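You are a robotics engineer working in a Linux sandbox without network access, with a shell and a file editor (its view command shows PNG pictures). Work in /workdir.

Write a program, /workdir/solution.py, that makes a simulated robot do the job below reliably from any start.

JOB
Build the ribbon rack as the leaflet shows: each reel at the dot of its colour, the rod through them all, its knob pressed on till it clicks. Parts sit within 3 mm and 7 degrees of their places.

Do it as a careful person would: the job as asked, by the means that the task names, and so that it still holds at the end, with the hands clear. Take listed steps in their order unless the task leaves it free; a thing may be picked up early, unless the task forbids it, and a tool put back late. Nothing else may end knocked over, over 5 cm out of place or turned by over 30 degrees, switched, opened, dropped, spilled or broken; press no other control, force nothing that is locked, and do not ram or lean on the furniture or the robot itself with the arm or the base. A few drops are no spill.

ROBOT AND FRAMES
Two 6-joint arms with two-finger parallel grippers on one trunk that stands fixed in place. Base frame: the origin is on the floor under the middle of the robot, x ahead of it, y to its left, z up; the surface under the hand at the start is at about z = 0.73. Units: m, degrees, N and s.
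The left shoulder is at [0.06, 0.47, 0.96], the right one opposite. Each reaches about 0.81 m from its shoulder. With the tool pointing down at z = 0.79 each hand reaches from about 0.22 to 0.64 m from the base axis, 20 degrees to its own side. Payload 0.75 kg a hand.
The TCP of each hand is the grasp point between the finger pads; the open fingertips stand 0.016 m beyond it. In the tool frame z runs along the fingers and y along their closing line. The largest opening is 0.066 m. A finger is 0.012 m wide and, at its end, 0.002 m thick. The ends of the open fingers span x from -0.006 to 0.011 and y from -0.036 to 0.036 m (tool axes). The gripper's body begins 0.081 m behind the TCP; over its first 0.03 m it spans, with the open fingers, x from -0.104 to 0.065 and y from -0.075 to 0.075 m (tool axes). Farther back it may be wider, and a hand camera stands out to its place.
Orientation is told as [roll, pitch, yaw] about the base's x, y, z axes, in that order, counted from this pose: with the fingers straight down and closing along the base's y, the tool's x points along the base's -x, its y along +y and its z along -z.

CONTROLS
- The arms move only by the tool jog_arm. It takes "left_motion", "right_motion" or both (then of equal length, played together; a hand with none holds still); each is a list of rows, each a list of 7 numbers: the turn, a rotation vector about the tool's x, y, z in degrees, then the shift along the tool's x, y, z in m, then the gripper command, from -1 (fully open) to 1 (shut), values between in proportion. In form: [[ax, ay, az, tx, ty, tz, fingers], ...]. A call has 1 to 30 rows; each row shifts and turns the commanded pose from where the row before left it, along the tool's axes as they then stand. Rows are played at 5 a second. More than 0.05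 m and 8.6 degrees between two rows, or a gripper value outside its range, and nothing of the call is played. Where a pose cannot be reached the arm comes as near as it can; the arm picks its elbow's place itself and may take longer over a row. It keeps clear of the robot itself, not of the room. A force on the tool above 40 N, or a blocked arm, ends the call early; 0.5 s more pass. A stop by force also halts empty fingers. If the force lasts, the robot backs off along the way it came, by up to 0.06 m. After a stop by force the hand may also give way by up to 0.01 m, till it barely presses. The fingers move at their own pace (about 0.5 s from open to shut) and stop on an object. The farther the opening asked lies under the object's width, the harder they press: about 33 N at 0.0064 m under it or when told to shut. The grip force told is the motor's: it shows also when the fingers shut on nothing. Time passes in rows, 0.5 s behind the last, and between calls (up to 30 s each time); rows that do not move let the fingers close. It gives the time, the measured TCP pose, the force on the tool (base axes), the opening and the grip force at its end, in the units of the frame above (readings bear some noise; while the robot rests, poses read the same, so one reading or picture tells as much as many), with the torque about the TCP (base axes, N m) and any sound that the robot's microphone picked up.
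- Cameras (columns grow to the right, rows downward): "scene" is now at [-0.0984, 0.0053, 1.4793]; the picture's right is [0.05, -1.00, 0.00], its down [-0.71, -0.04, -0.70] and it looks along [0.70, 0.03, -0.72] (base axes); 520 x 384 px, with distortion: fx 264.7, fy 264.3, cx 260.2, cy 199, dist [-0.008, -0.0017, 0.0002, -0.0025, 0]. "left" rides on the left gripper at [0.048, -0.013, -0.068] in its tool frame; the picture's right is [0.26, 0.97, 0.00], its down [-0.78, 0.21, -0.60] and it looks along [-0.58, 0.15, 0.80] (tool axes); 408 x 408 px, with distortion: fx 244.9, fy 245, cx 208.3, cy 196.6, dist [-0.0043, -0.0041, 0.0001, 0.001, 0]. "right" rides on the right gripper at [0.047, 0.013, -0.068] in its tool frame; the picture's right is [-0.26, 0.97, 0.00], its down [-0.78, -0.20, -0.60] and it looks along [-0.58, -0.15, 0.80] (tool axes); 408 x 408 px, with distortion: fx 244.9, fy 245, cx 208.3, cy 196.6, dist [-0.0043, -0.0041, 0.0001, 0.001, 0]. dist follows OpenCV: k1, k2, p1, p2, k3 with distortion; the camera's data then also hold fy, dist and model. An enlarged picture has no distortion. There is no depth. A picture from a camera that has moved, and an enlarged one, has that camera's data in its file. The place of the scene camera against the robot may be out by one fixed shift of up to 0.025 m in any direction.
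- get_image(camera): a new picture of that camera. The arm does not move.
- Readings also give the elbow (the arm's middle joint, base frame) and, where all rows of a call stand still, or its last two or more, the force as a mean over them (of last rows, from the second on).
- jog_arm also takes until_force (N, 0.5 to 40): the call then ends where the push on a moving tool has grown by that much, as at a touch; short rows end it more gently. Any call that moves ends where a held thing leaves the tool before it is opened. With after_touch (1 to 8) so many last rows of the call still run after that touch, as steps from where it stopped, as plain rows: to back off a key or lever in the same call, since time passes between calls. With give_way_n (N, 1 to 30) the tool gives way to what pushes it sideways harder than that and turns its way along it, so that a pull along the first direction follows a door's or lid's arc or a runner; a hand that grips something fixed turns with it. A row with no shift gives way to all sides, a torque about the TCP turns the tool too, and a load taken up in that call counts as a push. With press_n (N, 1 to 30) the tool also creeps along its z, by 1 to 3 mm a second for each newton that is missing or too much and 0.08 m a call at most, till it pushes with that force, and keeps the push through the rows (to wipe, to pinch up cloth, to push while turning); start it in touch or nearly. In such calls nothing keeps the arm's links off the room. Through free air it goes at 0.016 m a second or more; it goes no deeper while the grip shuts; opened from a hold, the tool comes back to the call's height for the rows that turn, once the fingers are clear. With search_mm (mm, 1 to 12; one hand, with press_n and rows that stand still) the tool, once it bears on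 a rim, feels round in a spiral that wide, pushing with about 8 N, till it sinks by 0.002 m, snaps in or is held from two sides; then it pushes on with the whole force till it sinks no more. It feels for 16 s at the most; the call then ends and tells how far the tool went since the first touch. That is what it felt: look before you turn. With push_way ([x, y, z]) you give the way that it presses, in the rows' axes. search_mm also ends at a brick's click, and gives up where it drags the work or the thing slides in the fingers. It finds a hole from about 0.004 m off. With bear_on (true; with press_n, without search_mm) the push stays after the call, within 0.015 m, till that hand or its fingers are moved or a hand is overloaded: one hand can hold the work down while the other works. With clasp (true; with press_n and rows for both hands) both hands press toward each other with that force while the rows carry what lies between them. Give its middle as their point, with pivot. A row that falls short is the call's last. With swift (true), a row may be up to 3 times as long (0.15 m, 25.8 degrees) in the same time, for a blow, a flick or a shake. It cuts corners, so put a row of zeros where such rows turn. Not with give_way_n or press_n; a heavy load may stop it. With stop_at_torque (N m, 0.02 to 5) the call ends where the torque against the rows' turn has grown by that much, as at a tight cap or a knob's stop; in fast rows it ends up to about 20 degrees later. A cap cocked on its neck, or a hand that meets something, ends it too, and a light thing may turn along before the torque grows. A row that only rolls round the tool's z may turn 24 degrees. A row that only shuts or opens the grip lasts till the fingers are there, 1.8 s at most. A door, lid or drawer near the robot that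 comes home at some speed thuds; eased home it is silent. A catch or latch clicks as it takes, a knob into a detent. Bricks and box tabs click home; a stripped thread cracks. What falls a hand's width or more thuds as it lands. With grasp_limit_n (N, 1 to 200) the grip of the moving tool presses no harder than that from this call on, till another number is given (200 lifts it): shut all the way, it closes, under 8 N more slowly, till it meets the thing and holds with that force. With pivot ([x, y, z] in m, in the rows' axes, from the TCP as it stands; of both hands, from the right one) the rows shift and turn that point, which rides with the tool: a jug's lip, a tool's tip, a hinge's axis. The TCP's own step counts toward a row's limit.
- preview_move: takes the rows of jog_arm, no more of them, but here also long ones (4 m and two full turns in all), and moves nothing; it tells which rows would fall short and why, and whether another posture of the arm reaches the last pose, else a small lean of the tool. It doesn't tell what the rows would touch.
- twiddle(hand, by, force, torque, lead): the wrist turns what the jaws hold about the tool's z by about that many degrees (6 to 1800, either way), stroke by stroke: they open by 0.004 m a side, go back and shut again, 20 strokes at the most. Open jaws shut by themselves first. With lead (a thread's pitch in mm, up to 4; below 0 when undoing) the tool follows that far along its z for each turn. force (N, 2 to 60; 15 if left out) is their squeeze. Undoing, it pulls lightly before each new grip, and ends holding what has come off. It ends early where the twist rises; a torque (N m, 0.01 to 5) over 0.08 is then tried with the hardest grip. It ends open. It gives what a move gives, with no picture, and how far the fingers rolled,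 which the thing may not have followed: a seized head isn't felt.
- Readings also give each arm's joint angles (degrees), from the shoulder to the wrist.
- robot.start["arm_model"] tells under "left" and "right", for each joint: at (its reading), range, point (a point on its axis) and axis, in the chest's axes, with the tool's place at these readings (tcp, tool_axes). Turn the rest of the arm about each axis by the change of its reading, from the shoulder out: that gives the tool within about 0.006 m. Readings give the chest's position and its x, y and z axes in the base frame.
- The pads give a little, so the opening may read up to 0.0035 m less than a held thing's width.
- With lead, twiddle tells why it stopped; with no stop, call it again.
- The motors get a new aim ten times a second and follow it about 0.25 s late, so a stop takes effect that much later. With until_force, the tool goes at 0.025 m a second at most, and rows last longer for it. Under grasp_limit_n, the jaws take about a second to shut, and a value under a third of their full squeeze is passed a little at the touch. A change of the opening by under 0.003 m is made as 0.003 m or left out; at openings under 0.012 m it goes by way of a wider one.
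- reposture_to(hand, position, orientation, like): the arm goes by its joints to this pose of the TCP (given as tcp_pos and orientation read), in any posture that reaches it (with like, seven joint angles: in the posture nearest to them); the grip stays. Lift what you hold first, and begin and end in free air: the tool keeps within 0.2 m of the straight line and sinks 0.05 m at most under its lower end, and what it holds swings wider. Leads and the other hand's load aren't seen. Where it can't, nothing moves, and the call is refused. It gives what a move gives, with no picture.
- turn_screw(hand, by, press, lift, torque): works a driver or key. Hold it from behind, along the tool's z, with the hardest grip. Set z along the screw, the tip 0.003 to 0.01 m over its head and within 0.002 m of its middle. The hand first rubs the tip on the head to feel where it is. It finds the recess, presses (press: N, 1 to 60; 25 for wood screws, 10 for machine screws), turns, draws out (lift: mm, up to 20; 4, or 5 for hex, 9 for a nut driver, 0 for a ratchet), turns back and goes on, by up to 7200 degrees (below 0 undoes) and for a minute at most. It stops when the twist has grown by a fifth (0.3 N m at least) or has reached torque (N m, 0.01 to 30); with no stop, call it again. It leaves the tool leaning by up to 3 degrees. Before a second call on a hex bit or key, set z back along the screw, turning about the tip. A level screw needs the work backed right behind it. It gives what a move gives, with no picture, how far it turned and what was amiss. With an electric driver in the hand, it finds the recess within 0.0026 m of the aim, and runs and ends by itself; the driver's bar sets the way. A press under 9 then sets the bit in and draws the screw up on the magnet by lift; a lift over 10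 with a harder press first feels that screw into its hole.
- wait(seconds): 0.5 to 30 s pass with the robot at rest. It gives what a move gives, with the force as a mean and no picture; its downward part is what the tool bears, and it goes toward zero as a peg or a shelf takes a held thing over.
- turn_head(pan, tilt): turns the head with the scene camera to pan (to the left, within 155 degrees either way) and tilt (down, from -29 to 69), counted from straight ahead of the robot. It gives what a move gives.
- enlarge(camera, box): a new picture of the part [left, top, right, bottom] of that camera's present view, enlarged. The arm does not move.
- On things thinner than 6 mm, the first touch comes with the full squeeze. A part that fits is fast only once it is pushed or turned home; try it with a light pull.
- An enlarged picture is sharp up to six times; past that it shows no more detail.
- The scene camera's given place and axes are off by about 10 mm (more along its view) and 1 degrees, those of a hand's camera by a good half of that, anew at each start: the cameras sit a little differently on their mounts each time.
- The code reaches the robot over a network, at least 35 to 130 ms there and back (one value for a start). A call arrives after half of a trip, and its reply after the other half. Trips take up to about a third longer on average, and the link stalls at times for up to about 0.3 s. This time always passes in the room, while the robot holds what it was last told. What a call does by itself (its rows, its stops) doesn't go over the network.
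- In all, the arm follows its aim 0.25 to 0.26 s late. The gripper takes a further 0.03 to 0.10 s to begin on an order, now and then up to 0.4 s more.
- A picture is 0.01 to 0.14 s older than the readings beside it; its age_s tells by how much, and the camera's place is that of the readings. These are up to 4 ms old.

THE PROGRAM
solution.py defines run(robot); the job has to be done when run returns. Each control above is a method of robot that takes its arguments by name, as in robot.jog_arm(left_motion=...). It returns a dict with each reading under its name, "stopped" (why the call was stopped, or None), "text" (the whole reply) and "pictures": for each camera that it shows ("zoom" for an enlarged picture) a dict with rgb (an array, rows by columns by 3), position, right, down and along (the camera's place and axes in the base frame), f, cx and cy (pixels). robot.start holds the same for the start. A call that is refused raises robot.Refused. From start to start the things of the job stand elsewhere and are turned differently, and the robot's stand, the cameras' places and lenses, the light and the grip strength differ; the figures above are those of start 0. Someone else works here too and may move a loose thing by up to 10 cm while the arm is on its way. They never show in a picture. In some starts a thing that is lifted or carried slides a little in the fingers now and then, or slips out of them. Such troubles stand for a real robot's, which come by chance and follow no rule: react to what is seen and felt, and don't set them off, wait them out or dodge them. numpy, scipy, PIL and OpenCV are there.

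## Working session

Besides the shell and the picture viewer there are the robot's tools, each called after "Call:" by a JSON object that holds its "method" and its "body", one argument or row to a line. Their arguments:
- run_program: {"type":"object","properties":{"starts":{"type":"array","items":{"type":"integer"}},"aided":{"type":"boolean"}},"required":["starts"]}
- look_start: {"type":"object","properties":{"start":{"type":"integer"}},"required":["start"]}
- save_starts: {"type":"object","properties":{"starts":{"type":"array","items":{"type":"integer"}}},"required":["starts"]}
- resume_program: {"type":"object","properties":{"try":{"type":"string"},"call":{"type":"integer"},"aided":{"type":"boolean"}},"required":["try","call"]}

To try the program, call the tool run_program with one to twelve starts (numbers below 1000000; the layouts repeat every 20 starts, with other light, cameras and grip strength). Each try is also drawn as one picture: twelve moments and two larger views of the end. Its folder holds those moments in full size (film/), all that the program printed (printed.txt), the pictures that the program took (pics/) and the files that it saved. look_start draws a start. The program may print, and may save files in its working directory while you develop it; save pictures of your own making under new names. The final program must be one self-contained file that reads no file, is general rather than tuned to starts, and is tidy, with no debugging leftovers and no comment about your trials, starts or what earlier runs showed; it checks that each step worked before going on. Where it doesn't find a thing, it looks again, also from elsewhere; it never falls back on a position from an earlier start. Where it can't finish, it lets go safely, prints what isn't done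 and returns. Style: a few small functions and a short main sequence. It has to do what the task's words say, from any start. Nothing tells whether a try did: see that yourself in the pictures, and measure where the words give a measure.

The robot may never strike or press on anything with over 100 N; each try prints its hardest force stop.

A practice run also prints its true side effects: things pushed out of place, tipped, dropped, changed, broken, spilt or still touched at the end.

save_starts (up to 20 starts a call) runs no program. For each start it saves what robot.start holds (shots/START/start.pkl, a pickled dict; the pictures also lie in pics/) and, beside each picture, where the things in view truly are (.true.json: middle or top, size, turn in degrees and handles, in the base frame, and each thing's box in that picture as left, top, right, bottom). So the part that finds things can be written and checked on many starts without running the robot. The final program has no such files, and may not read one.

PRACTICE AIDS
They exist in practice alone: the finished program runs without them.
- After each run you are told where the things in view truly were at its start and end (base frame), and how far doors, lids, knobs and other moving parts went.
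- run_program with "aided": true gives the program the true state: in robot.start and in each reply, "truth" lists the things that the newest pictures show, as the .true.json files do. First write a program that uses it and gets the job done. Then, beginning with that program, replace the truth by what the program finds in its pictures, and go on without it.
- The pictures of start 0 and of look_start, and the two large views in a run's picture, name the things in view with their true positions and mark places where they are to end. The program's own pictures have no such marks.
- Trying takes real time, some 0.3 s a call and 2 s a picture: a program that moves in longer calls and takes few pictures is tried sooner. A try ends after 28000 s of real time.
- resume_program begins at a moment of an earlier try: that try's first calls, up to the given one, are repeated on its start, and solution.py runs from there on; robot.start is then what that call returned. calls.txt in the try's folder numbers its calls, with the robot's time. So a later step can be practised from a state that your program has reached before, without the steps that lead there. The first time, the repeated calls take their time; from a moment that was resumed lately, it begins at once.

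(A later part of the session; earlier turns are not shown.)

```bash
cd /workdir && cat src/h_moves.py
```

```text
# ---------------------------------------------------------------- moving the hands

def travel(bench, arm, T):
    """Moves the hand to T, or as near as it reaches."""
    T = arm.within_reach(T)
    for _ in range(3):
        if max(apart(arm.hand.local, T)) > 14:
            arm.follow(clear_path(bench, arm, T))
    if max(apart(arm.hand.local, T)) > 25:
        raise Stuck(f'the {arm.name} hand is held up')


def travel_both(bench, targets):
    """Moves each hand to its target; the one that withdraws farther to its own side goes first."""
    for arm in sorted(targets, key=lambda arm: (arm.hand.local - targets[arm])[1, 3] * arm.side):
        travel(bench, arm, targets[arm])


def beside(bench, arm, y):
    """A post for the idle hand on its own side, with its camera on the place y along the base."""
    return bench.kit.base.world @ post((-10, y + arm.side * 215, 135), -arm.side * 90, 20)


def lift(arm, height):
    arm.glide(raised(arm.hand.local, 16), 4)
    arm.glide(arm.within_reach(raised(arm.hand.local, height - 16)), 10)


def rise(bench):
    """Takes both hands straight up till they are above everything on the mat."""
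    for arm in bench.arms:
        arm.width = 0 if arm.held else max(arm.width, 20)
        if arm.hand.local[2, 3] < MAT_HEIGHT + 110:
            lift(arm, MAT_HEIGHT + 130 - arm.hand.local[2, 3])
        arm.width = 0 if arm.held else FULL_OPENING


def step_aside(bench, x=-40, y=300):
    travel_both(bench, {arm: bench.kit.mat.world @ post((x, arm.side * y, 170), -arm.side * 40, 20) for arm in bench.arms})


def grasp(bench, part, way):
    """Closes the hand on the part, while the other hand, if empty, goes to watch the place it is meant for."""
    arm, idle, base = way.arm, way.arm.mate, bench.kit.base
    free = {part: RESTING, base: SLIDING}

    def target():
        return part.world @ way.turn @ way.grip.pose

    arm.width = min(way.grip.opening + 20, FULL_OPENING)
    targets = {arm: raised(backed(target(), 35), 30)}
    if not idle.held:
        ys = [(inverse(base.world) @ T)[1, 3] for T in (targets[arm], way.place.world)]
        idle.width, targets[idle] = FULL_OPENING, beside(bench, idle, max(ys, key=lambda y: y * idle.side))
    travel_both(bench, targets)
    if not idle.held:
        bench.check(idle, {base: SLIDING})
    bench.check(arm, free)
    others, roomy = bench.surroundings(), min(way.grip.opening + 10, FULL_OPENING)
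    arm.width = max(roomy, way.grip.opening, key=lambda width: round(hand_bulks(width)[0].gap(target(), others, 4)))
    for _ in range(3):
        arm.glide(backed(target(), 28), 10)
        bench.check(arm, free)
        arm.settle(backed(target(), 26), 1.5)
        arm.glide(backed(target(), 12), 6)
        arm.settle(backed(target(), 11), 2.2, 2)
        arm.glide(target(), 6)
        if arm.settle(target(), 1.2, 3) < 3.5:
            break
    else:
        arm.glide(backed(target(), 32), 6)
        raise Missing(part)
    arm.set_fingers(0)
    arm.way = way
    if abs(arm.opening - way.grip.across) > 3.5:
        let_go(arm)
        raise Missing(part)


def take(bench, part, way):
    grasp(bench, part, way)
    bench.look(way.arm, {part: RESTING, bench.kit.base: SLIDING})
    way.arm.held, way.arm.grasp.local = part, np.eye(4)
    part.ride_on(way.arm.grasp)


def let_go(arm):
    arm.held = None
    arm.set_fingers(arm.way.grip.opening)
    arm.glide(backed(arm.hand.local, 32), 6)


@contextmanager
def holding(bench, thing, way):
    """Holds a thing that stays on what it rests on."""
    grasp(bench, thing, way)
    try:
        yield
    finally:
        let_go(way.arm)


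# ---------------------------------------------------------------- fitting the parts

class Delivery:
    """A held part on its way to a place, which it enters from a vantage along that vantage's longest axis."""

    def __init__(self, bench, arm, place):
        self.bench, self.arm, self.place, self.part, self.base = bench, arm, place, arm.held, bench.kit.base
        self.lower, self.vantage = LOWERING[self.part.name if place.parent is self.base else 'mat']
        self.axis = np.abs(self.vantage) == np.abs(self.vantage).max()
        self.axes = place.local[:3, :3] if place.parent is self.base else np.eye(3)
        poses = place.world @ self.part.turns @ arm.hand.within(self.part)
        cost, k = stance(arm, poses, arm.way.grip.opening, bench.surroundings(self.part))
        if cost == np.inf:
            k = np.argmin([sum(apart(T, arm.way.landing)) for T in poses])
        self.part.local = self.part.local @ inverse(self.part.turns[k])

    def hand(self, at=(0, 0, 0), offset=np.eye(4)):
        """The hand's pose that holds the part this far from its place."""
        return self.place.parent.world @ pose(self.axes @ at) @ self.place.local @ offset @ self.arm.hand.within(self.part)

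    def miss(self, point=(0, 0, 0)):
        """How far a point of the part is from its place."""
        return carry(self.part.within(self.place.parent) - self.place.local, point) @ self.axes

    def look(self, point=(0, 0, 20), overhead=False):
        cameras = [self.arm.mate.camera] + [self.bench.head] * overhead
        closely = [(camera, carry(self.part.world, point), 140) for camera in cameras]
        return self.bench.check(self.arm, {self.arm.grasp: IN_HAND, self.base: SLIDING}, closely)

    def seated(self):
        self.look()
        return self.part.sits(self.place, 2.2, 6)

    def force(self, *along_place):
        return self.place.world[:3, :3] @ along_place

    def back_off(self):
        self.arm.glide(self.hand(self.axis * self.vantage), 5)

    def attempt(self):
        """Tries once to bring the part into its place; draws it back if that fails."""
        travel(self.bench, self.arm, self.hand(self.vantage))
        done = False
        try:
            self.look(overhead=True)
            done = self.lower(self)
        finally:
            if not done:
                self.back_off()
        return done


def lower_on_mat(job):
    job.arm.glide(job.hand((0, 0, 14)), 8)
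    job.look()
    job.arm.settle(job.hand((0, 0, 7)), 1.0, 3)
    job.arm.glide(job.hand((0, 0, -2)), 3)
    if job.miss()[2] > 1:
        job.arm.glide(job.hand((0, 0, -3)), 3)
    job.look()
    return job.part.sits(job.place, 5, 5)


def lower_plate(job):
    """Dips one lower corner into the slot, draws it to the slot's corner and stands the plate up."""
    arm, s = job.arm, job.arm.side

    def at(x, y, z, lean, tip):
        corner = turned(X, -s * lean) @ turned(Y, -tip) @ pose((22, -3 * s, 0))
        return job.hand((x - 22.3, s * (3.3 - y), BASE_TOP - SLOT_FLOOR + z), corner)

    arm.glide(at(3, 1.5, 10, 7, 7), 8)
    job.look()
    arm.settle(at(3, 1.5, 2.5, 7, 7))
    stations = [((3, 1.5, -1, 7, 7), (0, 0, -2.2), 3), ((2, -0.5, -2.5, 7, 7), (0, 2.2, -2.2), 4),
                ((0, 0, -5, 3, 6), (-3, 1.5, -3), 4), ((0, 0, -6, 0, 0), (-3, 1.5, -4.5), 5),
                ((0.3, 0.3, -12, 0, 0), (0, 0, -6), 5), ((0.3, 0.3, -12, 0, 0), (0, 0, -3), 2)]
    arm.press([(at(*p), job.force(f[0], s * f[1], f[2]), n) for p, f, n in stations], job.part.world[:3, 3])
    return job.seated()


def lower_reel(job):
    arm = job.arm
    arm.glide(job.hand((0, 0, 50)), 8)
    job.look((0, 0, 0))
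    arm.settle(job.hand((0, 0, 45)), 0.7)
    arm.glide(job.hand((0, 0, 34)), 4)
    if job.miss()[2] < 38:
        arm.glide(job.hand((0, 0, 12)), 5)
        job.look((0, 0, 0))
        arm.glide(job.hand((0, 0, -0.5)), 3)
    return job.seated()


def lower_rail(job):
    """Lowers the rail onto its pins, and rubs it round on their tips if they miss the holes."""
    arm, far = job.arm, (0, -102 * job.arm.side, 0)
    arm.glide(job.hand((0, 0, 22)), 8)
    job.look(far)
    arm.settle(job.hand((0, 0, 15)), 0.7)
    job.look(far)
    arm.settle(job.hand((0, 0, 14)), 0.7, 3)
    arm.glide(job.hand((0, 0, 5)), 3)
    if job.miss()[2] > 7.5:
        circle = [(3 * np.cos(a), 3 * np.sin(a), 7) for a in np.arange(7) * np.pi / 3] + [(0, 0, 5)]
        arm.press([(job.hand(at), job.force(0, 0, -1), 2) for at in circle], job.part.world[:3, 3])
    if job.miss()[2] < 8.5:
        arm.glide(job.hand((0, 0, -1)), 3)
    job.look(far)
    return (np.abs([job.miss((0, y, 0)) for y in (-102, 102)]) < (4.5, 4.5, 8)).all()


def thread_rod(job):
    """Leads the tip through one plate after the other, and tries again a little aside where it meets one."""
    bench, arm, watcher, s = job.bench, job.arm, job.arm.mate, job.arm.side
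    for k in range(7):
        touch, middle = slot_y(k) - 2 - ROD_TIP, (0, 90 - 25 * k, 0)
        if k in (0, 2):
            travel(bench, watcher, beside(bench, watcher, 30 * s) if k else job.base.world @ post((15, 10 * s, 170), 90 * s, 5))
            bench.look(watcher)
        for x, z in ((0, 0), (0, 0), (0, 2), (0, -2), (2, 0), (-2, 0)):
            if k == 0 or job.miss()[1] > touch - 8:
                arm.glide(job.hand((x, touch - 10, z + 1.5)), 5)
                job.look(middle, True)
                arm.settle(job.hand((x, touch - 4, z + 1.5)), 1.0, 3)
                job.look(middle, True)
            arm.glide(job.hand((x, touch + 9, z + 1.5)), 3)
            job.look(middle, True)
            if job.miss()[1] > touch + 5:
                break
        else:
            return False
    arm.glide(job.hand((0, 1, 1)), 3)
    job.look()
    return job.miss()[1] > -3


def press_on_knob(job):
    """Slips the knob over the rod's tip, with the other hand behind the rod's head, and presses till it clicks."""
    bench, arm, knob, rod = job.bench, job.arm, job.part, job.bench.kit.rod
    backing = first_leg(bench, rod, Body('place', (), job.base, rod.within(job.base)), (), BACKING_GRIPS)
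    if backing.cost == np.inf:
        raise Stuck("no hand can back the rod's head")
    with holding(bench, rod, backing):
        arm.glide(job.hand((0, 24, 0)), 8)
        job.look((0, -10, 0), True)
        arm.settle(job.hand((0, 18, 1)), 0.7)
        arm.glide(job.hand((0, 1, 1)), 2)
        job.look((0, -10, 0), True)
        for push in (14, 19, 24, 30, 35, 39) if knob.within(rod)[1, 3] < ROD_TIP + 2 else ():
            rests = {a: a.aim for a in bench.arms}
            bends = {a: a.bend(job.force(0, -push if a is arm else push, 0), knob.world[:3, 3]) for a in bench.arms}
            replies = [jog({a: rests[a] + np.outer((0.31, 0.62, 1), bends[a]) for a in bench.arms}),
                       jog({a: np.linspace(a.aim, rests[a], 4)[1:] for a in bench.arms})]
            knob.clicked = any(sound in str(reply.get('heard')) for reply in replies for sound in ('snap', 'click'))
            if knob.clicked:
                break
    return knob.clicked


LOWERING = {'end': (lower_plate, (0, 0, 70)), 'divider': (lower_plate, (0, 0, 70)), 'reel': (lower_reel, (0, 0, 68)),
            'rail': (lower_rail, (0, 0, 55)), 'rod': (thread_rod, (0, -262, 15)), 'knob': (press_on_knob, (0, 40, 20)),
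            'mat': (lower_on_mat, (0, 0, 45))}


def put(bench, arm, place):
    """Carries the held part to the place, lets go of it once it sits there and sees that it stays."""
    job = Delivery(bench, arm, place)
    if np.abs(job.miss()[~job.axis]).max() < 4 and job.part.sits(place, np.inf, 10):
        job.back_off()
    else:
        lift(arm, 45)
    if not any(job.attempt() for _ in range(4)):
        raise Stuck(f'the {job.part.name} would not go into its place')
    job.part.ride_on(place.parent)
    let_go(arm)
    bench.check(arm, {job.part: RESTING, job.base: SLIDING}, [(arm.mate.camera, job.part.world[:3, 3], 140)])


def set_aside(bench, arm):
    """Puts the held part down on the free place of the mat that the hand reaches best."""
    part, others = arm.held, bench.surroundings(arm.held)
    places = clearings(bench, part)
    costs = [stance(arm, place.world @ part.turns @ arm.hand.within(part), arm.way.grip.opening, others)[0]
             + apart(place.world, part.world)[0] / 200 for place in places]
    if min(costs, default=np.inf) == np.inf:
        raise Stuck(f'there is no place to put the {part.name} down')
    place = places[np.argmin(costs)]
    travel(bench, arm.mate, beside(bench, arm.mate, arm.mate.side * max(0, arm.mate.side * place.local[1, 3])))
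    put(bench, arm, place)


def draw_base(bench):
    """Draws the base by one of its wedges to where both hands reach all of it well."""
    base = bench.kit.base
    for leeway in (1.3, 1, 1, 1):
        x, y, _, _, _, yaw = twist(base.local)
        if (np.abs([x - 56, y, yaw]) < leeway * np.array([14, 25, 6])).all():
            return
        goal = Body('place', (), bench.kit.mat, pose((54, np.clip(y, -12, 12), 0)))
        dx, dy, _, _, _, turn = twist(goal.within(base))
        drag = 6 * unit(np.array([dx, dy, np.radians(turn) * 75])) * (1, 1, 75)
        grips = [grip((-19, y, 36.5), 0, 0, t, (22, 32), abs(drag[2] + 19 * drag[1] + y * drag[0]) / 60)
                 for y in slot_y(np.arange(6) + 0.5) for t in (20, 30, 40, 48)]
        way = first_leg(bench, base, goal, (), grips)
        if way.cost == np.inf:
            return
        with holding(bench, base, way):
            force = base.world[:3, :3] @ np.r_[drag[:2], 0]
            start, end = way.arm.hand.local, goal.world @ way.arm.hand.within(base)
            way.arm.press([(start, force, 3), (end, force, 18), (end, 0 * force, 3)], start[:3, 3])
            base.local = goal.local
        locate_base(bench)


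# ---------------------------------------------------------------- finding what has gone astray

def locate_base(bench):
    for x, y in ((-40, 300), (-100, 380), (30, 400)):
        step_aside(bench, x, y)
        if bench.find_base():
            return
    raise Stuck('the base was not found')


def locate_part(bench, part):
    """Looks for a part with all three cameras, from one side after the other, till they agree on its pose."""
    part.ride_on(bench.kit.mat)
    skin, sightings, poses = part.skin(), [], part.world[None]
    point = np.r_[carry(part.world, part.middle)[:2], MAT_HEIGHT + 20]
    for swing, distances, enough in (0, (170, 170), 0.6), (20, (70, 230), 0.55), (-20, (230, 70), 0.5), (0, (170, 170), 0.3):
        spot = np.clip(point, (270, -400, 0), (560, 400, MAT_HEIGHT + 60))
        headings = [np.degrees(np.arctan2(spot[1] - 470 * arm.side, spot[0] - 60)) + swing for arm in bench.arms]
        travel_both(bench, {arm: pose(spot, heading * Z) @ post((-distance, 0, 140), 0, 10)
                            for arm, heading, distance in zip(bench.arms, headings, distances)})
        bench.look(bench.right)
        for width in (1000, part.size + 90):
            bench.look(bench.left, {}, [(camera, point, width) for camera in (bench.head, bench.left.camera, bench.right.camera)])
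            sightings = sightings[-9:] + [Sighting(view, bench.bodies) for view in bench.views[1:]]
            poses = likely_poses(part, skin, sightings, poses)
            point = carry(poses[0], part.middle)
        if best_fit(bench, part, skin, sightings, poses) > enough:
            if (np.abs(carry(part.within(bench.kit.base), part.middle)[:2]) < (62, 125)).all():
                part.ride_on(bench.kit.base)
            return
    raise Stuck(f'the {part.name} was not found')


def recover(bench):
    """Finds all that is lost. A part that is still held is put down and then sought anew."""
    if bench.lost:
        rise(bench)
    if bench.kit.base in bench.lost:
        bench.lost.remove(bench.kit.base)
        locate_base(bench)
    for part in list(bench.lost):
        locate_part(bench, part)
        bench.lost.remove(part)
    for arm in bench.arms:
        if part := arm.held:
            set_aside(bench, arm)
            raise Missing(part)
```

```bash
cd /workdir && cat src/c_kit.py src/f_eyes.py
```

```text
# ---------------------------------------------------------------- the kit

MAT_HEIGHT, MAT_THICKNESS = 739.0, 9.0
SLOT_PITCH, SLOT_FLOOR, BASE_TOP, AXLE = 34.0, 20.0, 32.0, 60.0
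ROD_TIP, ROD_NECK, ROD_BUTT = 122.0, -104.0, -122.0
REEL_STANDS = [(x, y) for x in (-40.5, 84.5) for y in (230.3, 305.3, 380.3)]
COLOURS = [PAINT_NAMES.index(name) for name in ('red', 'pink', 'yellow', 'blue', 'purple', 'green')]


def plate_shape(paint):
    outline = [(-22, 0), (22, 0), (22, 48), (16, 54), (-16, 54), (-22, 48)]
    return [prism(outline, (-3, 3), paint), lathe([(-3.05, 4.9), (3.05, 4.9)], 'hole', at=(0, 0, 40), sides=20)]


def end_shape():
    pins = [lathe([(24, 2.5), (33, 2.5), (36, 1.2)], 'steel', 'z', (x, 0, 0), 12) for x in (-50, 50)]
    return plate_shape('brown') + [box((-58, 58), (-3, 3), (12.6, 24), 'brown')] + pins


def reel_shape():
    flanges = [lathe([(y * 12, 28), (y * 10.4, 28)], 'white') for y in (-1, 1)]
    rings = [lathe([(-12 - out, r), (12 + out, r)], paint)
             for out, r, paint in ((0.04, 21.9, 'dot'), (0.08, 14, 'white'), (0.12, 8, 'hole'))]
    return flanges + [lathe([(-10.4, 26.7), (10.4, 26.7)], 'dot')] + rings


def rod_shape():
    return [lathe([(ROD_NECK, 3.7), (ROD_TIP - 6, 3.7), (ROD_TIP, 1.4)], 'steel', sides=16),
            lathe([(ROD_BUTT, 8.5), (ROD_BUTT + 3, 11), (ROD_NECK - 2, 11), (ROD_NECK, 9)], 'brown', sides=24)]


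def knob_shape():
    return [lathe([(-11, 10), (-10, 11), (8, 11), (11, 8)], 'red', sides=24),
            lathe([(-11.05, 5.3), (0, 5.3)], 'hole', sides=16)]


def rail_shape():
    holes = [lathe([(-4.05, 3.5), (4.05, 3.5)], 'hole', 'z', (0, y, 0), 16) for y in (-102, 102)]
    return [box((-6, 6), (-114, 114), (-4, 4), 'brown')] + holes


def base_shape():
    """The base, with a row of dots on either side; the pictures tell which of the two rows is there."""
    solids = [box((-62, 62), (-125, 125), (2, BASE_TOP), 'wood')]
    solids += [box((-22.3, 22.3), slot_y(k) + np.array([-3.3, 3.3]), (31.9, 32.05), 'slot') for k in range(7)]
    for y in slot_y(np.arange(6) + 0.5):
        solids += [lathe([(31.9, 6.5), (32.05, 6.5)], 'dot', 'z', (x, y, 0), 20) for x in (-34, 34)]
        solids += [prism([(s * 9.5, 32), (s * 24, 32), (s * 24, 39.3), (s * 20.8, 39.3)], (y - 11, y + 11), 'wood')
                   for s in (-1, 1)]
    return solids


def slot_y(k):
    return (k - 3) * SLOT_PITCH


def mat_body():
    """The mat with its grid; the origin is in the middle of its top."""
    layers = ((-0.8, 0), 'mat'), ((-9, -0.8), 'wood')
    mat = Body('mat', [box((-164.7, 164.7), (-439.7, 439.7), zs, paint, 3) for zs, paint in layers],
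               local=pose((400, 0, MAT_HEIGHT)))
    grid = [(x, y, 0, *Y, *Z, *Z) for x in range(-150, 151, 50) for y in range(-424, 425, 3)]
    grid += [(x, y, 0, *X, *Z, *Z) for y in range(-425, 426, 50) for x in range(-149, 150, 3)]
    mat.edges = np.vstack([mat.edges, grid])
    return mat


def holders_shape():
    solids = [box((63.2, 127.2), (-411.8, -179.8), (0, 10), 'wood'), box((-101.8, -37.8), (-359.9, -229.9), (0, 10), 'wood')]
    solids += [box((-62, -38), (y - 7, y + 7), (0, 18), 'unknown') for y in (-76, 70)]
    solids += [box((x - 11, x + 11), (y - 6, y + 6), (0, 12), 'unknown') for x in (-97.7, -141.9) for y in (-60, 60)]
    solids += [box((x - 22, x + 22), (y - 12, y + 12), (0, 7), 'unknown') for x, y in REEL_STANDS]
    return solids + [box((-138, -110), (201, 221), (0, 5), 'unknown')]


FINGERS_DOWN = np.diag([-1.0, 1.0, -1.0, 1.0])
Grip = namedtuple('Grip', 'pose across opening cost')


def post(at, heading, tilt):
    """A hand's pose with the fingers tilted from straight down toward the heading."""
    return pose(at) @ turned(Z, heading) @ turned(Y, -tilt) @ FINGERS_DOWN


def grip(point, depth, heading, tilt, widths, cost, roll=np.eye(4)):
    """The fingertips `depth` beyond a point of a part; at heading 0 they close along the part's y."""
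    return Grip(pose(point) @ roll @ post((0, 0, 0), heading, tilt) @ pose((-2.8, 0, depth - 16)), *widths, cost)


# For each kind of part: the grips to fit it with, and further ones to pick it up however it has fallen.
PLATE_GRIPS = [grip((0, 0, 30), 0, 0, t, (6, 20), ((t - 35) / 25) ** 2) for t in (0, 10, 20, 28, 35, 42, 50, 57)]
PLATE_SPARE = [grip((0, 0, 32), 0, 0, t, (6, 20), 1) for t in (-70, -45, -20, 70)]
PLATE_SPARE += [grip((0, 0, 27), 0, 0, t, (6, 20), 2) for t in (-135, -100, 100, 135, 180)]
PLATE_SPARE += [grip((0, 0, z), 1.6 - 4.4 * np.cos(np.radians(t)), 90, s * t, (44, 56), 1) for z in (41, 33)
                for s in (-1, 1) for t in (38, 45, 52, 60, 68, 78, 90)]
PLATE_SPARE += [grip((0, 0, 27), 1.6 - 4.4 * abs(np.sin(np.radians(t))), 0, t, (54, 66), 2, turned(X, s * 90))
                for s in (-1, 1) for t in (-35, 0, 35)]
CROSSBAR_GRIPS = [grip((x, 0, 18.3), 1.6 - 5.2 * abs(np.sin(np.radians(t))), 0, t, (11, 22), 2, turned(X, s * 90))
                  for x in (-35, 35) for s in (-1, 1) for t in (-40, -20, 0, 20, 40)]
REEL_GRIPS = [grip((0, 0, 0), 8, 90, t, (54, 66), ((t - 10) / 40) ** 2) for t in range(-40, 41, 8)]
REEL_SPARE = [grip((0, 0, 0), 4, 90, s * t, (54, 66), 1) for s in (-1, 1) for t in (48, 56, 64, 72, 80, 90)]
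REEL_SPARE += [grip((0, 0, 20), 6, 0, 0, (24, 36), 1)]
ROD_GRIPS = [grip((0, -115, 0), 7, 90, t, (22, 32), ((t - 25) / 20) ** 2) for t in (5, 12, 18, 25, 32, 40)]
ROD_SPARE = [grip((0, y, 0), depth, 90, t, (7, 18), 2 - depth / 4) for y in (-85, -30, 30) for t in (-25, 0, 25) for depth in (2.5, 5)]
BACKING_GRIPS = [grip((0, -116, 0), 5, 90, t, (22, 32), ((t - 60) / 20) ** 2) for t in (30, 40, 50, 60)]
KNOB_GRIPS = [grip((0, 1, 0), 3, -90, t, (22, 32), ((t - 45) / 20) ** 2) for t in (15, 25, 35, 40, 45, 55, 65)]
KNOB_SPARE = [grip((0, 0, 0), 3, -90, t, (22, 32), 1) for t in (-90, -70, -55, -45, -30, -15, 0, 78, 90)]
RAIL_GRIPS = [grip((0, y, 0), 3 - t / 20, 90, t, (12, 18), (y / 90) ** 2 + (t / 40) ** 2 + lean / 5, turned(Y, lean))
              for y in (0, -40, -78, -105) for t in (0, 15, 25, 35, 42) for lean in (0, 8)]
RAIL_SPARE = [grip((0, y, 0), 3, 90, t, (8, 18), 1, turned(Y, 90)) for y in (0, -40, -78) for t in (-20, 0, 20)]


class Part(Body):
    """A piece of the kit, with the ways to hold it and the turns that leave it looking the same."""

    def __init__(self, name, solids, mat, at, grips=(), spare=(), spins=1, reversible=True):
        super().__init__(name, solids, mat, pose(at))
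        self.grips, self.spare = grips, spare
        self.corners = np.vstack([solid.corners for solid in solids])
        self.middle, self.size = (self.corners.min(0) + self.corners.max(0)) / 2, np.ptp(self.corners, axis=0).max()
        self.turns = np.array([turned(Y, 360 * k / spins) @ turned(Z, 180 * n)
                               for k in range(spins) for n in range(1 + reversible)])

    def miss(self, place):
        """How far the part is from a place, as shift and turn, taken in the nearest of its like poses."""
        misses = self.within(place) @ self.turns
        return twist(misses[np.trace(misses, axis1=1, axis2=2).argmax()])

    def sits(self, place, shift=4.0, turn=7.0):
        miss = np.abs(self.miss(place))
        return miss[:3].max() < shift and miss[3:].max() < turn

    def skin(self):
        """Points spread over the part's surface, each with its normal and its paint."""
        alone, rows = [Body(self.name, self.solids)], []
        for turn in (Rotation.create_group('I') * Rotation.from_rotvec((0.3, 0.2, 0))).as_rotvec(degrees=True):
            frame = pose(self.middle, turn) @ pose(-3000 * Z)
            rays = unit(np.c_[RANDOM.uniform(-0.6, 0.6, (3000, 2)) * self.size, np.full(3000, 3000)])
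            depth, paint, normal, _ = cast(alone, frame, rays)
            hit = paint > DOT
            rows.append(np.c_[carry(frame, rays[hit] * depth[hit, None]), normal[hit] @ frame[:3, :3].T, paint[hit]])
        return RANDOM.permutation(np.vstack(rows))[:4000].astype(np.float32)


class Kit:
    """Every thing of the job, first where the mat's holders would have it."""

    def __init__(self):
        self.mat = mat = mat_body()
        leaflet = prism([(200, -9), (330, -9), (330, 260), (290, 260)], (-290, 290), 'unknown')
        self.table = Body('table', [box((-185, 320), (-500, 460), (-40, -9), 'wood', 500), leaflet], mat)
        self.holders = Body('holders', holders_shape(), mat)
        self.base = Part('base', base_shape(), mat, (70, 0, 0), reversible=False)
        self.ends = [Part('end', end_shape(), mat, (-69.8, y, 0), PLATE_GRIPS, PLATE_SPARE + CROSSBAR_GRIPS)
                     for y in (-249.9, -339.9)]
        self.dividers = [Part('divider', plate_shape('white'), mat, (95.2, -199.8 - 48 * k, 0), PLATE_GRIPS, PLATE_SPARE)
                         for k in range(5)]
        self.reels = [Part('reel', reel_shape(), mat, (x, y, 28), REEL_GRIPS, REEL_SPARE, 48) for x, y in REEL_STANDS]
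        self.rod = Part('rod', rod_shape(), mat, (-50.4, -0.5, 16), ROD_GRIPS, ROD_SPARE, 36, False)
        self.knob = Part('knob', knob_shape(), mat, (-124, 211.4, 11), KNOB_GRIPS, KNOB_SPARE, 36, False)
        self.knob.clicked = False
        self.rails = [Part('rail', rail_shape(), mat, (x, 0, 11), RAIL_GRIPS, RAIL_SPARE, 2) for x in (-97.7, -141.9)]
        self.parts = self.ends + self.dividers + self.reels + [self.rod, self.knob] + self.rails
        self.things = [mat, self.holders, self.base] + self.parts

    def on_base(self, x, y, z, turn=0):
        return Body('place', (), self.base, turned(Z, turn) @ pose((x, y, z)))


def finger_shape(side):
    """One finger, with its tip's inner face at y = 0."""
    corners = [(x, y, 16) for x in (-2.1, 7.8) for y in (-0.1, 1.7)]
    corners += [(19, 5.8, -45.6), (19.9, 29.5, -46.1), (-23.3, 5.8, -42.6), (-23.3, 29.5, -42.6)]
    return [Solid(np.array(corners) * (1, side, 1), 'black', 1.0),
            lathe([(side * 7, 13), (side * 34, 13)], 'unknown', at=(17, 0, -49), sides=10),
            box((-25, 22), (side * 7, side * 40), (-81, -42), 'unknown')]


def palm_shape():
    """The gripper's body, its bracket, the camera and the wrist, in the tool's frame."""
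    return [box((-30, 35), (-75, 75), (-150, -81), 'unknown'), box((-106, -30), (-26, 26), (-150, -81), 'unknown'),
            box((35, 66), (-30, 30), (-105, -60), 'unknown'), box((-35, 35), (-35, 35), (-235, -150), 'unknown')]


# ---------------------------------------------------------------- looking

TRUNK = Body('trunk', [box((-200, 165), (-560, 560), (700, 835), 'unknown', 500)])

# How far a body may have shifted and turned along its own axes since it was last seen.
RESTING, SLIDING = [1.5, 1.5, 1.5, 1, 1, 1], [1.5, 1.5, 0, 0, 0, 0.7]
IN_HAND, STEADY = [1.5, 0.4, 1.5, 1, 2, 1], [0.5, 0.5, 0.5, 0.1, 0.1, 0.1]


class Bench:
    """The robot, the kit and what is known of where everything is."""

    def __init__(self, robot):
        self.kit = Kit()
        reading = robot.wait(seconds=0.5)
        self.left, self.right = self.arms = Arm(robot, 'left', 1, reading), Arm(robot, 'right', -1, reading)
        self.left.mate, self.right.mate = self.right, self.left
        self.head = Camera(robot, 'scene')
        self.views, self.lost = [], []

    @property
    def things(self):
        return [thing for thing in self.kit.things if thing not in self.lost]

    @property
    def bodies(self):
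        return [self.kit.table] + self.things + [body for arm in self.arms for body in arm.bodies + arm.limbs]

    def surroundings(self, *but):
        return Bulk([body for body in [TRUNK, self.kit.table] + self.things if body not in but])

    def find_mat(self):
        """Sweeps the head's picture for the mat; returns whether its edges bear the pose out."""
        kit, view = self.kit, self.head.view()
        fixed = [kit.mat, kit.holders]
        around = pose((400, 0, MAT_HEIGHT)) @ variations((160, 10), (200, 10), 0, 0, 0, (8, 4))
        sweep(view, [kit.table] + fixed, fixed, kit.mat, around, 4)
        free = {kit.mat: [20, 20, 0, 0, 0, 3], self.head: [3, 3, 10, 1, 1, 1]}
        return Fit([view], [kit.table] + kit.things, free, fixed, (7, 4, 3)).agreement()[0] > 0.4

    def find_base(self):
        """Sweeps a closer picture for the base; returns whether its edges bear the pose out."""
        base, before = self.kit.base, self.kit.base.local
        rack = [thing for thing in self.things if thing.rides_on(base)]
        view = self.head.close_view(base.world[:3, 3], 650)
        Fit([view], self.bodies, {self.head: [1, 1, 1, 0.2, 0.2, 0.2]}, [self.kit.mat, self.kit.holders], (7, 4, 3))
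        for shifts, turns, width in ((120, 5), (36, 4), 4), ((12, 1.5), (6, 1), 2.5):
            sweep(view, self.bodies, rack, base, base.local @ variations(shifts, shifts, 0, 0, 0, turns), width)
        share, total = Fit([view], self.bodies, {base: [5, 5, 0, 0, 0, 3]}, rack, (7, 4, 3)).agreement(base)
        if share < 0.65 or total < 40:
            base.local = before
        return base.local is not before

    def calibrate(self, arm, views):
        """Finds how the hand's camera sits from the outline of the fingers; returns whether they were clearly seen."""
        walls = [box((-900, 900), (-900, 900), (300, 310), 'white', 500), box((-310, -300), (-900, 900), (-900, 900), 'white', 500)]
        scene, camera = arm.fingers + [Body('backdrop', walls, arm.hand)], arm.camera
        shifted, tries = variations((18, 2), (18, 2), (18, 2), 0, 0, 0) @ camera.given, []
        for view, width in product(views, (9, 5)):
            camera.local = camera.given
            sweep(view, scene, arm.fingers, camera, shifted, width)
            share, _ = Fit(views, scene, {camera: [6, 6, 6, 0.5, 0.5, 0.5]}, arm.fingers).agreement()
            contrast = sum(sweep(v, scene, arm.fingers, camera, camera.local[None], 2) for v in views)
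            tries.append((contrast, share, camera.local))
        _, share, camera.local = max(tries, key=lambda t: t[0])
        return share > 0.7

    def look(self, arm, free={}, closely=()):
        """Fits the hand and the free things to a new picture and to close views, given as (camera, point, width)."""
        view, spread = arm.camera.view(), arm.spread()
        if spread[3:].max() > 1.5:
            turns = arm.camera.local @ variations(0, 0, 0, (10, 1), (10, 1), (6, 2)) @ inverse(arm.camera.local)
            sweep(view, self.bodies, self.things, arm.hand, arm.hand.local @ turns, 5)
        self.views = [view] + [camera.close_view(point, width) for camera, point, width in closely]
        carriers = {arm.hand: spread, **{camera.parent or camera: STEADY for camera, _, _ in closely}}
        Fit(self.views, self.bodies, carriers, [thing for thing in self.things if thing is not arm.held], (12, 7))
        carriers[arm.hand] = np.minimum(spread, 2)
        fit = Fit(self.views, self.bodies, {**carriers, **free}, self.things, (7, 4, 3))
        for body in free:
            fit = self.regain(fit, {**carriers, **free}, body, arm.held if body is arm.grasp else body)
        if fit.agreement()[0] > 0.5:
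            arm.learn(fit.covariance[:6, :6])
        else:
            arm.reckon()
        return fit

    def regain(self, fit, free, body, thing):
        """Sweeps for a thing that fits badly and may have slid, where it rests or in the fingers; returns the best fit."""
        share, total = fit.agreement(thing)
        if share > 0.45 or total < 20:
            return fit
        if body is thing:
            at = pose(carry(body.local, body.middle))
            slides = at @ variations((15, 1.5), (15, 1.5), 0, 0, 0, (12, 1.5)) @ inverse(at) @ body.local
        else:
            slides = variations((12, 1.5), 0, (12, 1.5), 0, (30, 2), 0) @ body.local
        before = [b.local for b in free]
        tries = [(max(share + 0.2, 0.5), fit, before)]
        for view in self.views:
            sweep(view, self.bodies, [thing], body, slides, 3)
            fit = Fit(self.views, self.bodies, free, self.things, (7, 4, 3))
            share, found = fit.agreement(thing)
            tries.append((share * min(1, 1.5 * found / total), fit, [b.local for b in free]))
            restore(free, before)
        _, fit, best = max(tries, key=lambda t: t[0])
        restore(free, best)
        return fit

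    def check(self, arm, free, closely=()):
        """Looks, and raises Missing if the base or another of the free things is not there."""
        before = [body.local for body in free]
        fit = self.look(arm, free, closely)
        for thing in self.things:
            if thing in free and fit.denies(thing):
                restore(free, before)
                raise Missing(thing)
        return fit


def restore(bodies, locals_):
    for body, local in zip(bodies, locals_):
        body.local = local


def sunk(poses, points):
    """How far these points, at each of these poses in the mat's frame, would lie under the mat or the table beside it."""
    at = points @ np.swapaxes(poses[..., :3, :3], -1, -2) + poses[..., None, :3, 3]
    beside = (np.abs(at[..., :2]) > (163, 438)).any(-1)
    return np.maximum(0, (-at[..., 2] - MAT_THICKNESS * beside).max(-1))


def likely_poses(part, skin, sightings, guesses):
    """The poses of a part that the sightings bear out best, from the guesses, from random hints and from their turnings."""
    to_middle, back = pose(part.middle), pose(-part.middle)
    faces = poses_from(np.c_[np.zeros((24, 3)), Rotation.create_group('O').as_rotvec(degrees=True)])

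    def support(poses, points):
        depth = sunk(inverse(part.parent.world) @ poses, skin[:60, :3])
        return sum(sighting.support(skin[:points], poses) for sighting in sightings) - np.maximum(depth - 4, 0) / 10

    def climb(poses):
        for scale in np.geomspace(6, 0.5, 14):
            steps = RANDOM.normal(size=(len(poses), 24, 6)) * (RANDOM.random((len(poses), 24, 6)) < 0.6)
            steps[:, 0] = 0
            steps *= scale * np.r_[1, 1, 1, np.full(3, 130 / part.size)]
            tries = poses[:, None] @ to_middle @ poses_from(steps.reshape(-1, 6)).reshape(-1, 24, 4, 4) @ back
            scores = support(tries.reshape(-1, 4, 4), int(150 + 150 / scale)).reshape(-1, 24)
            poses = tries[np.arange(len(poses)), scores.argmax(1)]
        return poses[np.argsort(-support(poses, 2000))]

    yaws = poses_from(np.outer(RANDOM.uniform(0, 360, 4000), np.eye(6)[5]))
    leans = poses_from(np.outer(np.maximum(RANDOM.uniform(-45, 45, 4000), 0), np.eye(6)[3]))
    seeds = np.vstack([sighting.hints(skin, yaws @ leans @ faces[RANDOM.integers(24, size=4000)]) for sighting in sightings])
    poses = climb(np.vstack([guesses, distinct(part, seeds[np.argsort(-support(seeds, 60))[:600]], 40)]))
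    for _ in range(2):
        turnings = distinct(part, poses, 2)[:, None] @ to_middle @ faces @ back
        poses = climb(distinct(part, np.vstack([poses[:12], *turnings]), 40))
    return distinct(part, climb(poses[:12]), 6)


def distinct(part, poses, most):
    """The first of these poses, leaving out those that look like an earlier one."""
    kept = poses[:1]
    for T in poses[1:]:
        misses = (np.linalg.inv(kept) @ T)[:, None] @ part.turns
        alike = (np.trace(misses, axis1=2, axis2=3) > 3.9) & (np.linalg.norm(misses[..., :3, 3], axis=2) < 10)
        if not alike.any():
            kept = np.vstack([kept, [T]])
        if len(kept) == most:
            break
    return kept


def best_fit(bench, part, skin, sightings, poses):
    """Fits the part's edges from each of these poses and keeps the best; returns how sure that is, from 0 to 1."""
    bulk, others, tries = Bulk([part], part.world), bench.surroundings(part), []
    for T in poses:
        part.local = inverse(part.parent.world) @ T
        for reaches in (12, 7), (7, 4, 3):
            fit = Fit(bench.views, bench.bodies + [part], {part: [4, 4, 4, 10, 10, 10]}, [part], reaches)
        share, total = fit.agreement(faint=True)
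        sunk_or_afloat = max(0, sunk(part.local, part.corners) - 1, bulk.gap(part.world, others, 30) - 4)
        sureness = share * total / (total + 30) - sunk_or_afloat / 10
        support = sum(sighting.support(skin, part.world[None])[0] for sighting in sightings[-6:])
        tries.append((sureness + support / 4, sureness * (support > 0.3), part.local))
    _, sureness, part.local = max(tries, key=lambda t: t[0])
    part.local = raised(part.local, sunk(part.local, part.corners))
    return sureness
```

```bash
cd /workdir && cat exp/r0.py exp/r5.py r.sh d.sh build.sh exp/debug.py ed.py; ls runs | tail -30; cat t49.py
```

```text
def resumed(robot,run,n,call,shut=()):
    import glob
    def load(name):
        f=open(glob.glob(f'/workdir/runs/{run}*/{name}.pkl')[0],'rb'); out=[]
        while True:
            try: out.append(pickle.load(f))
            except EOFError: return out
    b=Bench(robot); E=every(b); s=[s for s in load('states') if s['n']==n][0]
    for x,T,p,ps in zip(E,s['post'],s['parent'],s['paints']):
        if not any(x in a.bodies+a.limbs for a in b.arms): x.local=T.copy(); x.parent=E[p] if p>=0 else None
        for so,q in zip(x.solids,ps): so.paint=q
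    for a,e,h in zip(b.arms,s['errors'],s['held']):
        a.errors=e.copy(); a.doubt=np.diag([.1,.1,.1,.2,.2,.3,1,1,.5,.1])**2; a.held=E[h] if h>=0 else None; a.reckon()
        js=[j['arms'][a.name] for j in load('jogs') if j['c']<=call and a.name in j['arms']]
        if js and np.abs(js[-1]['rows'][-1]-a.q).max()<3: a.aim=js[-1]['rows'][-1].copy()
        a.width=0 if a.held or a.name in shut else a.opening
    return b
def reels_of(kit):
    dots=[s for s in kit.base.solids if s.paint in COLOURS]
    return [[r for r in kit.reels if any(s.paint==d.paint for s in r.solids)][0] for d in dots]
def run(robot):
    bench=resumed(robot,True); kit=bench.kit
    bring(bench,kit.rails[0],pose((50,0,48)))
    bring(bench,kit.rails[1],pose((-50,0,48)))
#!/bin/sh
cd /workdir; cat src/z_main.py exp/r0.py exp/$1.py > /tmp/u.py; ./d.sh /tmp/u.py
#!/bin/sh
cd /workdir; cat ${1:-src/z_main.py} exp/debug.py > /tmp/t.py; ./build.sh /tmp/t.py
#!/bin/sh
# usage: build.sh [tail file]  (default: src/z_main.py)
cd /workdir; cat src/[a-y]_*.py ${1:-src/z_main.py} > solution.py; python3 -m py_compile solution.py

# ---- debugging wrappers (practice only)
import sys,time,pickle,traceback
PICS=[0]; STATES=open('states.pkl','wb'); JOGS=open('jogs.pkl','wb'); LAST=[None]; FINDS=open('finds.pkl','wb')
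def every(b): return [b.kit.table]+b.kit.things+[x for a in b.arms for x in a.bodies+a.limbs]+[b.head]+[x for a in b.arms for x in (a.camera,a.grasp)]
np.set_printoptions(precision=1,suppress=True,linewidth=220,floatmode='fixed')
SHOT=[0]; CALLS=[0]; LOGF=open('log.txt','w'); T0=time.time()
def log(*a): print(*a,file=LOGF,flush=True)
def shot(name,fit,sc=1.25):
    ims=[]
    for m in fit.marks:
        v=m.view; k=sc*408/max(v.size)
        im=cv2.resize(v.rgb.clip(0,255).astype(np.uint8),None,fx=k,fy=k,interpolation=cv2.INTER_CUBIC)
        px=v.project(m.in_camera()); ok=(m.weight>0.1)&(np.abs(m.misses())<1.2)
        for p,g in zip(px,ok): cv2.circle(im,tuple(np.round(((p+0.5)*k-0.5)*16).astype(int)),13,(0,255,0) if g else (255,0,255),-1,cv2.LINE_AA,4)
        ims.append(cv2.copyMakeBorder(im,0,max(0,510-im.shape[0]),0,0,0)[:510])
    if ims: cv2.imwrite('s%03d_%s.jpg'%(SHOT[0],name),np.hstack(ims)[...,::-1],[cv2.IMWRITE_JPEG_QUALITY,85])
class Counting:
    def __init__(s,r): s.r=r; s.start=r.start; s.Refused=r.Refused
    def __getattr__(s,n):
        def f(**k):
            CALLS[0]+=1; r=getattr(s.r,n)(**k)
            PICS[0]+=len(r.get('pictures',()))
            if r.get('truth'): LAST[0]=r['truth']
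            extra=[l for l in r['text'].split('\n') if n in('jog_arm','wait') and not l.startswith(('t:','left_','right_','chest','head','stops so far','left joints','right joints'))and 'joints allow' not in l]
            if extra and any(e.strip() for e in extra): log('   TEXT',CALLS[0],' | '.join(extra)[:300])
            return r
        return f
_jog=jog
def jog(aims):
    before={a.name:(a.q.copy(),a.aim.copy()) for a in aims}
    r=_jog(aims); who=[sys._getframe(k).f_code.co_name for k in range(1,6) ]
    pickle.dump(dict(c=CALLS[0],t=r['t'],who=who,arms={a.name:dict(q0=before[a.name][0],aim0=before[a.name][1],rows=np.array(v),q=a.q.copy(),mate=a.mate.q.copy(),force=r[a.name+'_wrist_force'],held=a.held and a.held.name,opening=a.opening) for a,v in aims.items()}),JOGS); JOGS.flush()
    if len(aims)==2: log('   both c%d'%CALLS[0],r['left_wrist_force'],r['right_wrist_force'],r.get('heard'),r['stopped'])
    return r
_look=Bench.look
def look(self,arm,free={},*a,**k):
    before={b:b.local.copy() for b in [arm.hand,*free]}
    E=every(self); pre=[b.local.copy() for b in E]; pic=PICS[0]; spread=arm.spread()
    fit=_look(self,arm,free,*a,**k)
    pickle.dump(dict(n=SHOT[0]+1,pic=pic,arm=arm.name,pre=pre,post=[b.local.copy() for b in E],parent=[E.index(b.parent) if b.parent else -1 for b in E],spread=spread,lost=[E.index(b) for b in self.lost],
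        errors=[x.errors.copy() for x in self.arms],free={E.index(b):v for b,v in free.items()},cams=[v.camera.name for v in self.views],paints=[[s.paint for s in b.solids] for b in E],held=[E.index(x.held) if x.held else -1 for x in self.arms]),STATES); STATES.flush()
    SHOT[0]+=1; fr=sys._getframe(1); job=None
    while fr.f_code.co_name in('look','check'):
        if isinstance(fr.f_locals.get('self'),Delivery): job=fr.f_locals['self']
        fr=fr.f_back
    who=fr.f_code.co_name
    s='  s%03d c%d %s %s %.2f'%(SHOT[0],CALLS[0],who,arm.name[0],fit.agreement()[0])
    for b,T in before.items():
        t=twist(inverse(T)@b.local); shown=arm.held if b is arm.grasp else b
        s+=' | %s %.1f/%.1f'%(b.name,np.linalg.norm(t[:3]),np.linalg.norm(t[3:]))
        if b is not arm.hand and shown is not None: s+=' (%.2f %d)'%fit.agreement(shown)
    if job: s+=' miss %s'%np.r_[job.miss(),job.part.miss(job.place)[3:]]
    log(s); shot(who,fit); return fit
Bench.look=look
def traced(name,say,owner=None):
    f=getattr(owner,name) if owner else globals()[name]
    def g(*a,**k):
        try: r=f(*a,**k)
        except (Stuck,Missing) as e:
            log('!!',name,'c%d %ds'%(CALLS[0],time.time()-T0),type(e).__name__,e); raise
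        s=say(r,*a)
        if s is not None: log(name,'c%d %ds'%(CALLS[0],time.time()-T0),s)
        return r
    if owner: setattr(owner,name,g)
    else: globals()[name]=g
def where(p): return '%s %s'%(p.parent.name,twist(p.local))
traced('plan',lambda w,b,p,*a:'%s cost %.1f'%(p.name,w.cost)+' %s tilt %d across %d at %s -> %s'%(w.arm.name,np.degrees(np.arccos(-w.grip.pose[2,2])),w.grip.across,w.grip.pose[:3,3],where(w.place)))
traced('grasp',lambda r,b,p,w:'%s open %.1f grip err %s'%(p.name,w.arm.opening,twist(inverse(p.world@w.turn@w.grip.pose)@w.arm.hand.world)))
traced('put',lambda r,b,a,pl:'%s base %s'%([(p.name,p.miss(pl)) for p in b.kit.parts if p.sits(pl,10,30)],twist(b.kit.base.local)[[0,1,5]]))
traced('colour_costs',lambda r,b,spots,m:' '.join('%s%.2f/%.2f'%(PAINT_NAMES[COLOURS[c[COLOURS].argmin()]][:2],c[COLOURS].min(),c[WOOD]) for c in r))
traced('match_reels',lambda r,b:'%s %s'%([b.kit.reels.index(x) for x in r[0]],r[1]))
traced('draw_base',lambda r,b:None)
traced('find_base',lambda r,b:'%s %s'%(r,twist(b.kit.base.local)[[0,1,5]]),Bench)
traced('find_mat',lambda r,b:'%s %s'%(r,twist(b.kit.mat.local)[[0,1,5]]),Bench)
traced('calibrate',lambda r,b,a,v:'%s %s'%(r,a.camera.local[:3,3]),Bench)
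traced('inspect',lambda r,*a:'ok')
traced('set_aside',lambda r,*a:'ok')
traced('locate_part',lambda r,b,p:'%s %s world middle %s'%(p.name,where(p),carry(p.world,p.middle)))
traced('work',lambda r,*a:'ok')
def truth(name):
    return [(t.get('name'),t.get('middle'),t.get('turn')) for t in LAST[0] or () if name in str(t.get('name'))]
_confirm=best_fit
def best_fit(bench,part,skin,sightings,poses):
    r=_confirm(bench,part,skin,sightings,poses); T=part.local
    fit=Fit(bench.views,bench.bodies+[part],{part:[.01]*6},[part],(3,)); part.local=T
    SHOT[0]+=1; shot('confirm',fit); log('  s%03d confirm %ds %.2f (%.2f %d) %s'%(SHOT[0],time.time()-T0,r,*fit.agreement(),where(part)),carry(part.world,part.middle)); pickle.dump(dict(n=SHOT[0],truth=LAST[0],part=every(bench).index(part),ok=r,local=part.local),FINDS); FINDS.flush(); return r
_run=run
def run(robot):
    try: _run(Counting(robot))
    except Exception: log(traceback.format_exc()); raise
    log('END c%d %ds'%(CALLS[0],time.time()-T0))
def sub(p,*pairs):
    p='/workdir/'+p; s=open(p).read()
    for a,b in zip(pairs[::2],pairs[1::2]):
        assert s.count(a)==1,(p,a,s.count(a)); s=s.replace(a,b)
    open(p,'w').write(s)
def swap(p,start,end,new):
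    p='/workdir/'+p; s=open(p).read(); i=s.index(start); j=s.index(end,i+1) if end else len(s)
    open(p,'w').write(s[:i]+new+s[j:])
012_start4
013_start4
014_start4
015_start4
016_start4
017_start4
018_start2
019_start2
020_start2
021_start2
022_start2
023_start2
024_start2
025_start2
026_start5
026_start6
026_start7
027_start5
028_start5
029_start21
030_start26
031_start23
031_start41
032_start61
033_start81
034_start30
035_start28
035_start32
035_start39
035_start43
from t26 import *
for run,c0,c1 in (('035_start43',948,956),('035_start39',969,977)):
  for j in jogs(run):
    if c0<=j['c']<=c1:
        for n,a in j['arms'].items():
            s=1 if n=='left' else -1; L=links(s,a['q']); M=links(-s,a['mate'])
            print(j['c'],n[0],j['who'][2:4],'q',a['q'].round(0),'lag',(a['rows'][-1]-a['q']).round(0),'tcp',L[-1][:3,3].round(0),'z',L[-1][:3,2].round(1),'x',L[-1][:3,0].round(1),'wrist',L[3][:3,3].round(0),'elb',L[2][:3,3].round(0),'mate',M[-1][:3,3].round(0),M[3][:3,3].round(0))
```

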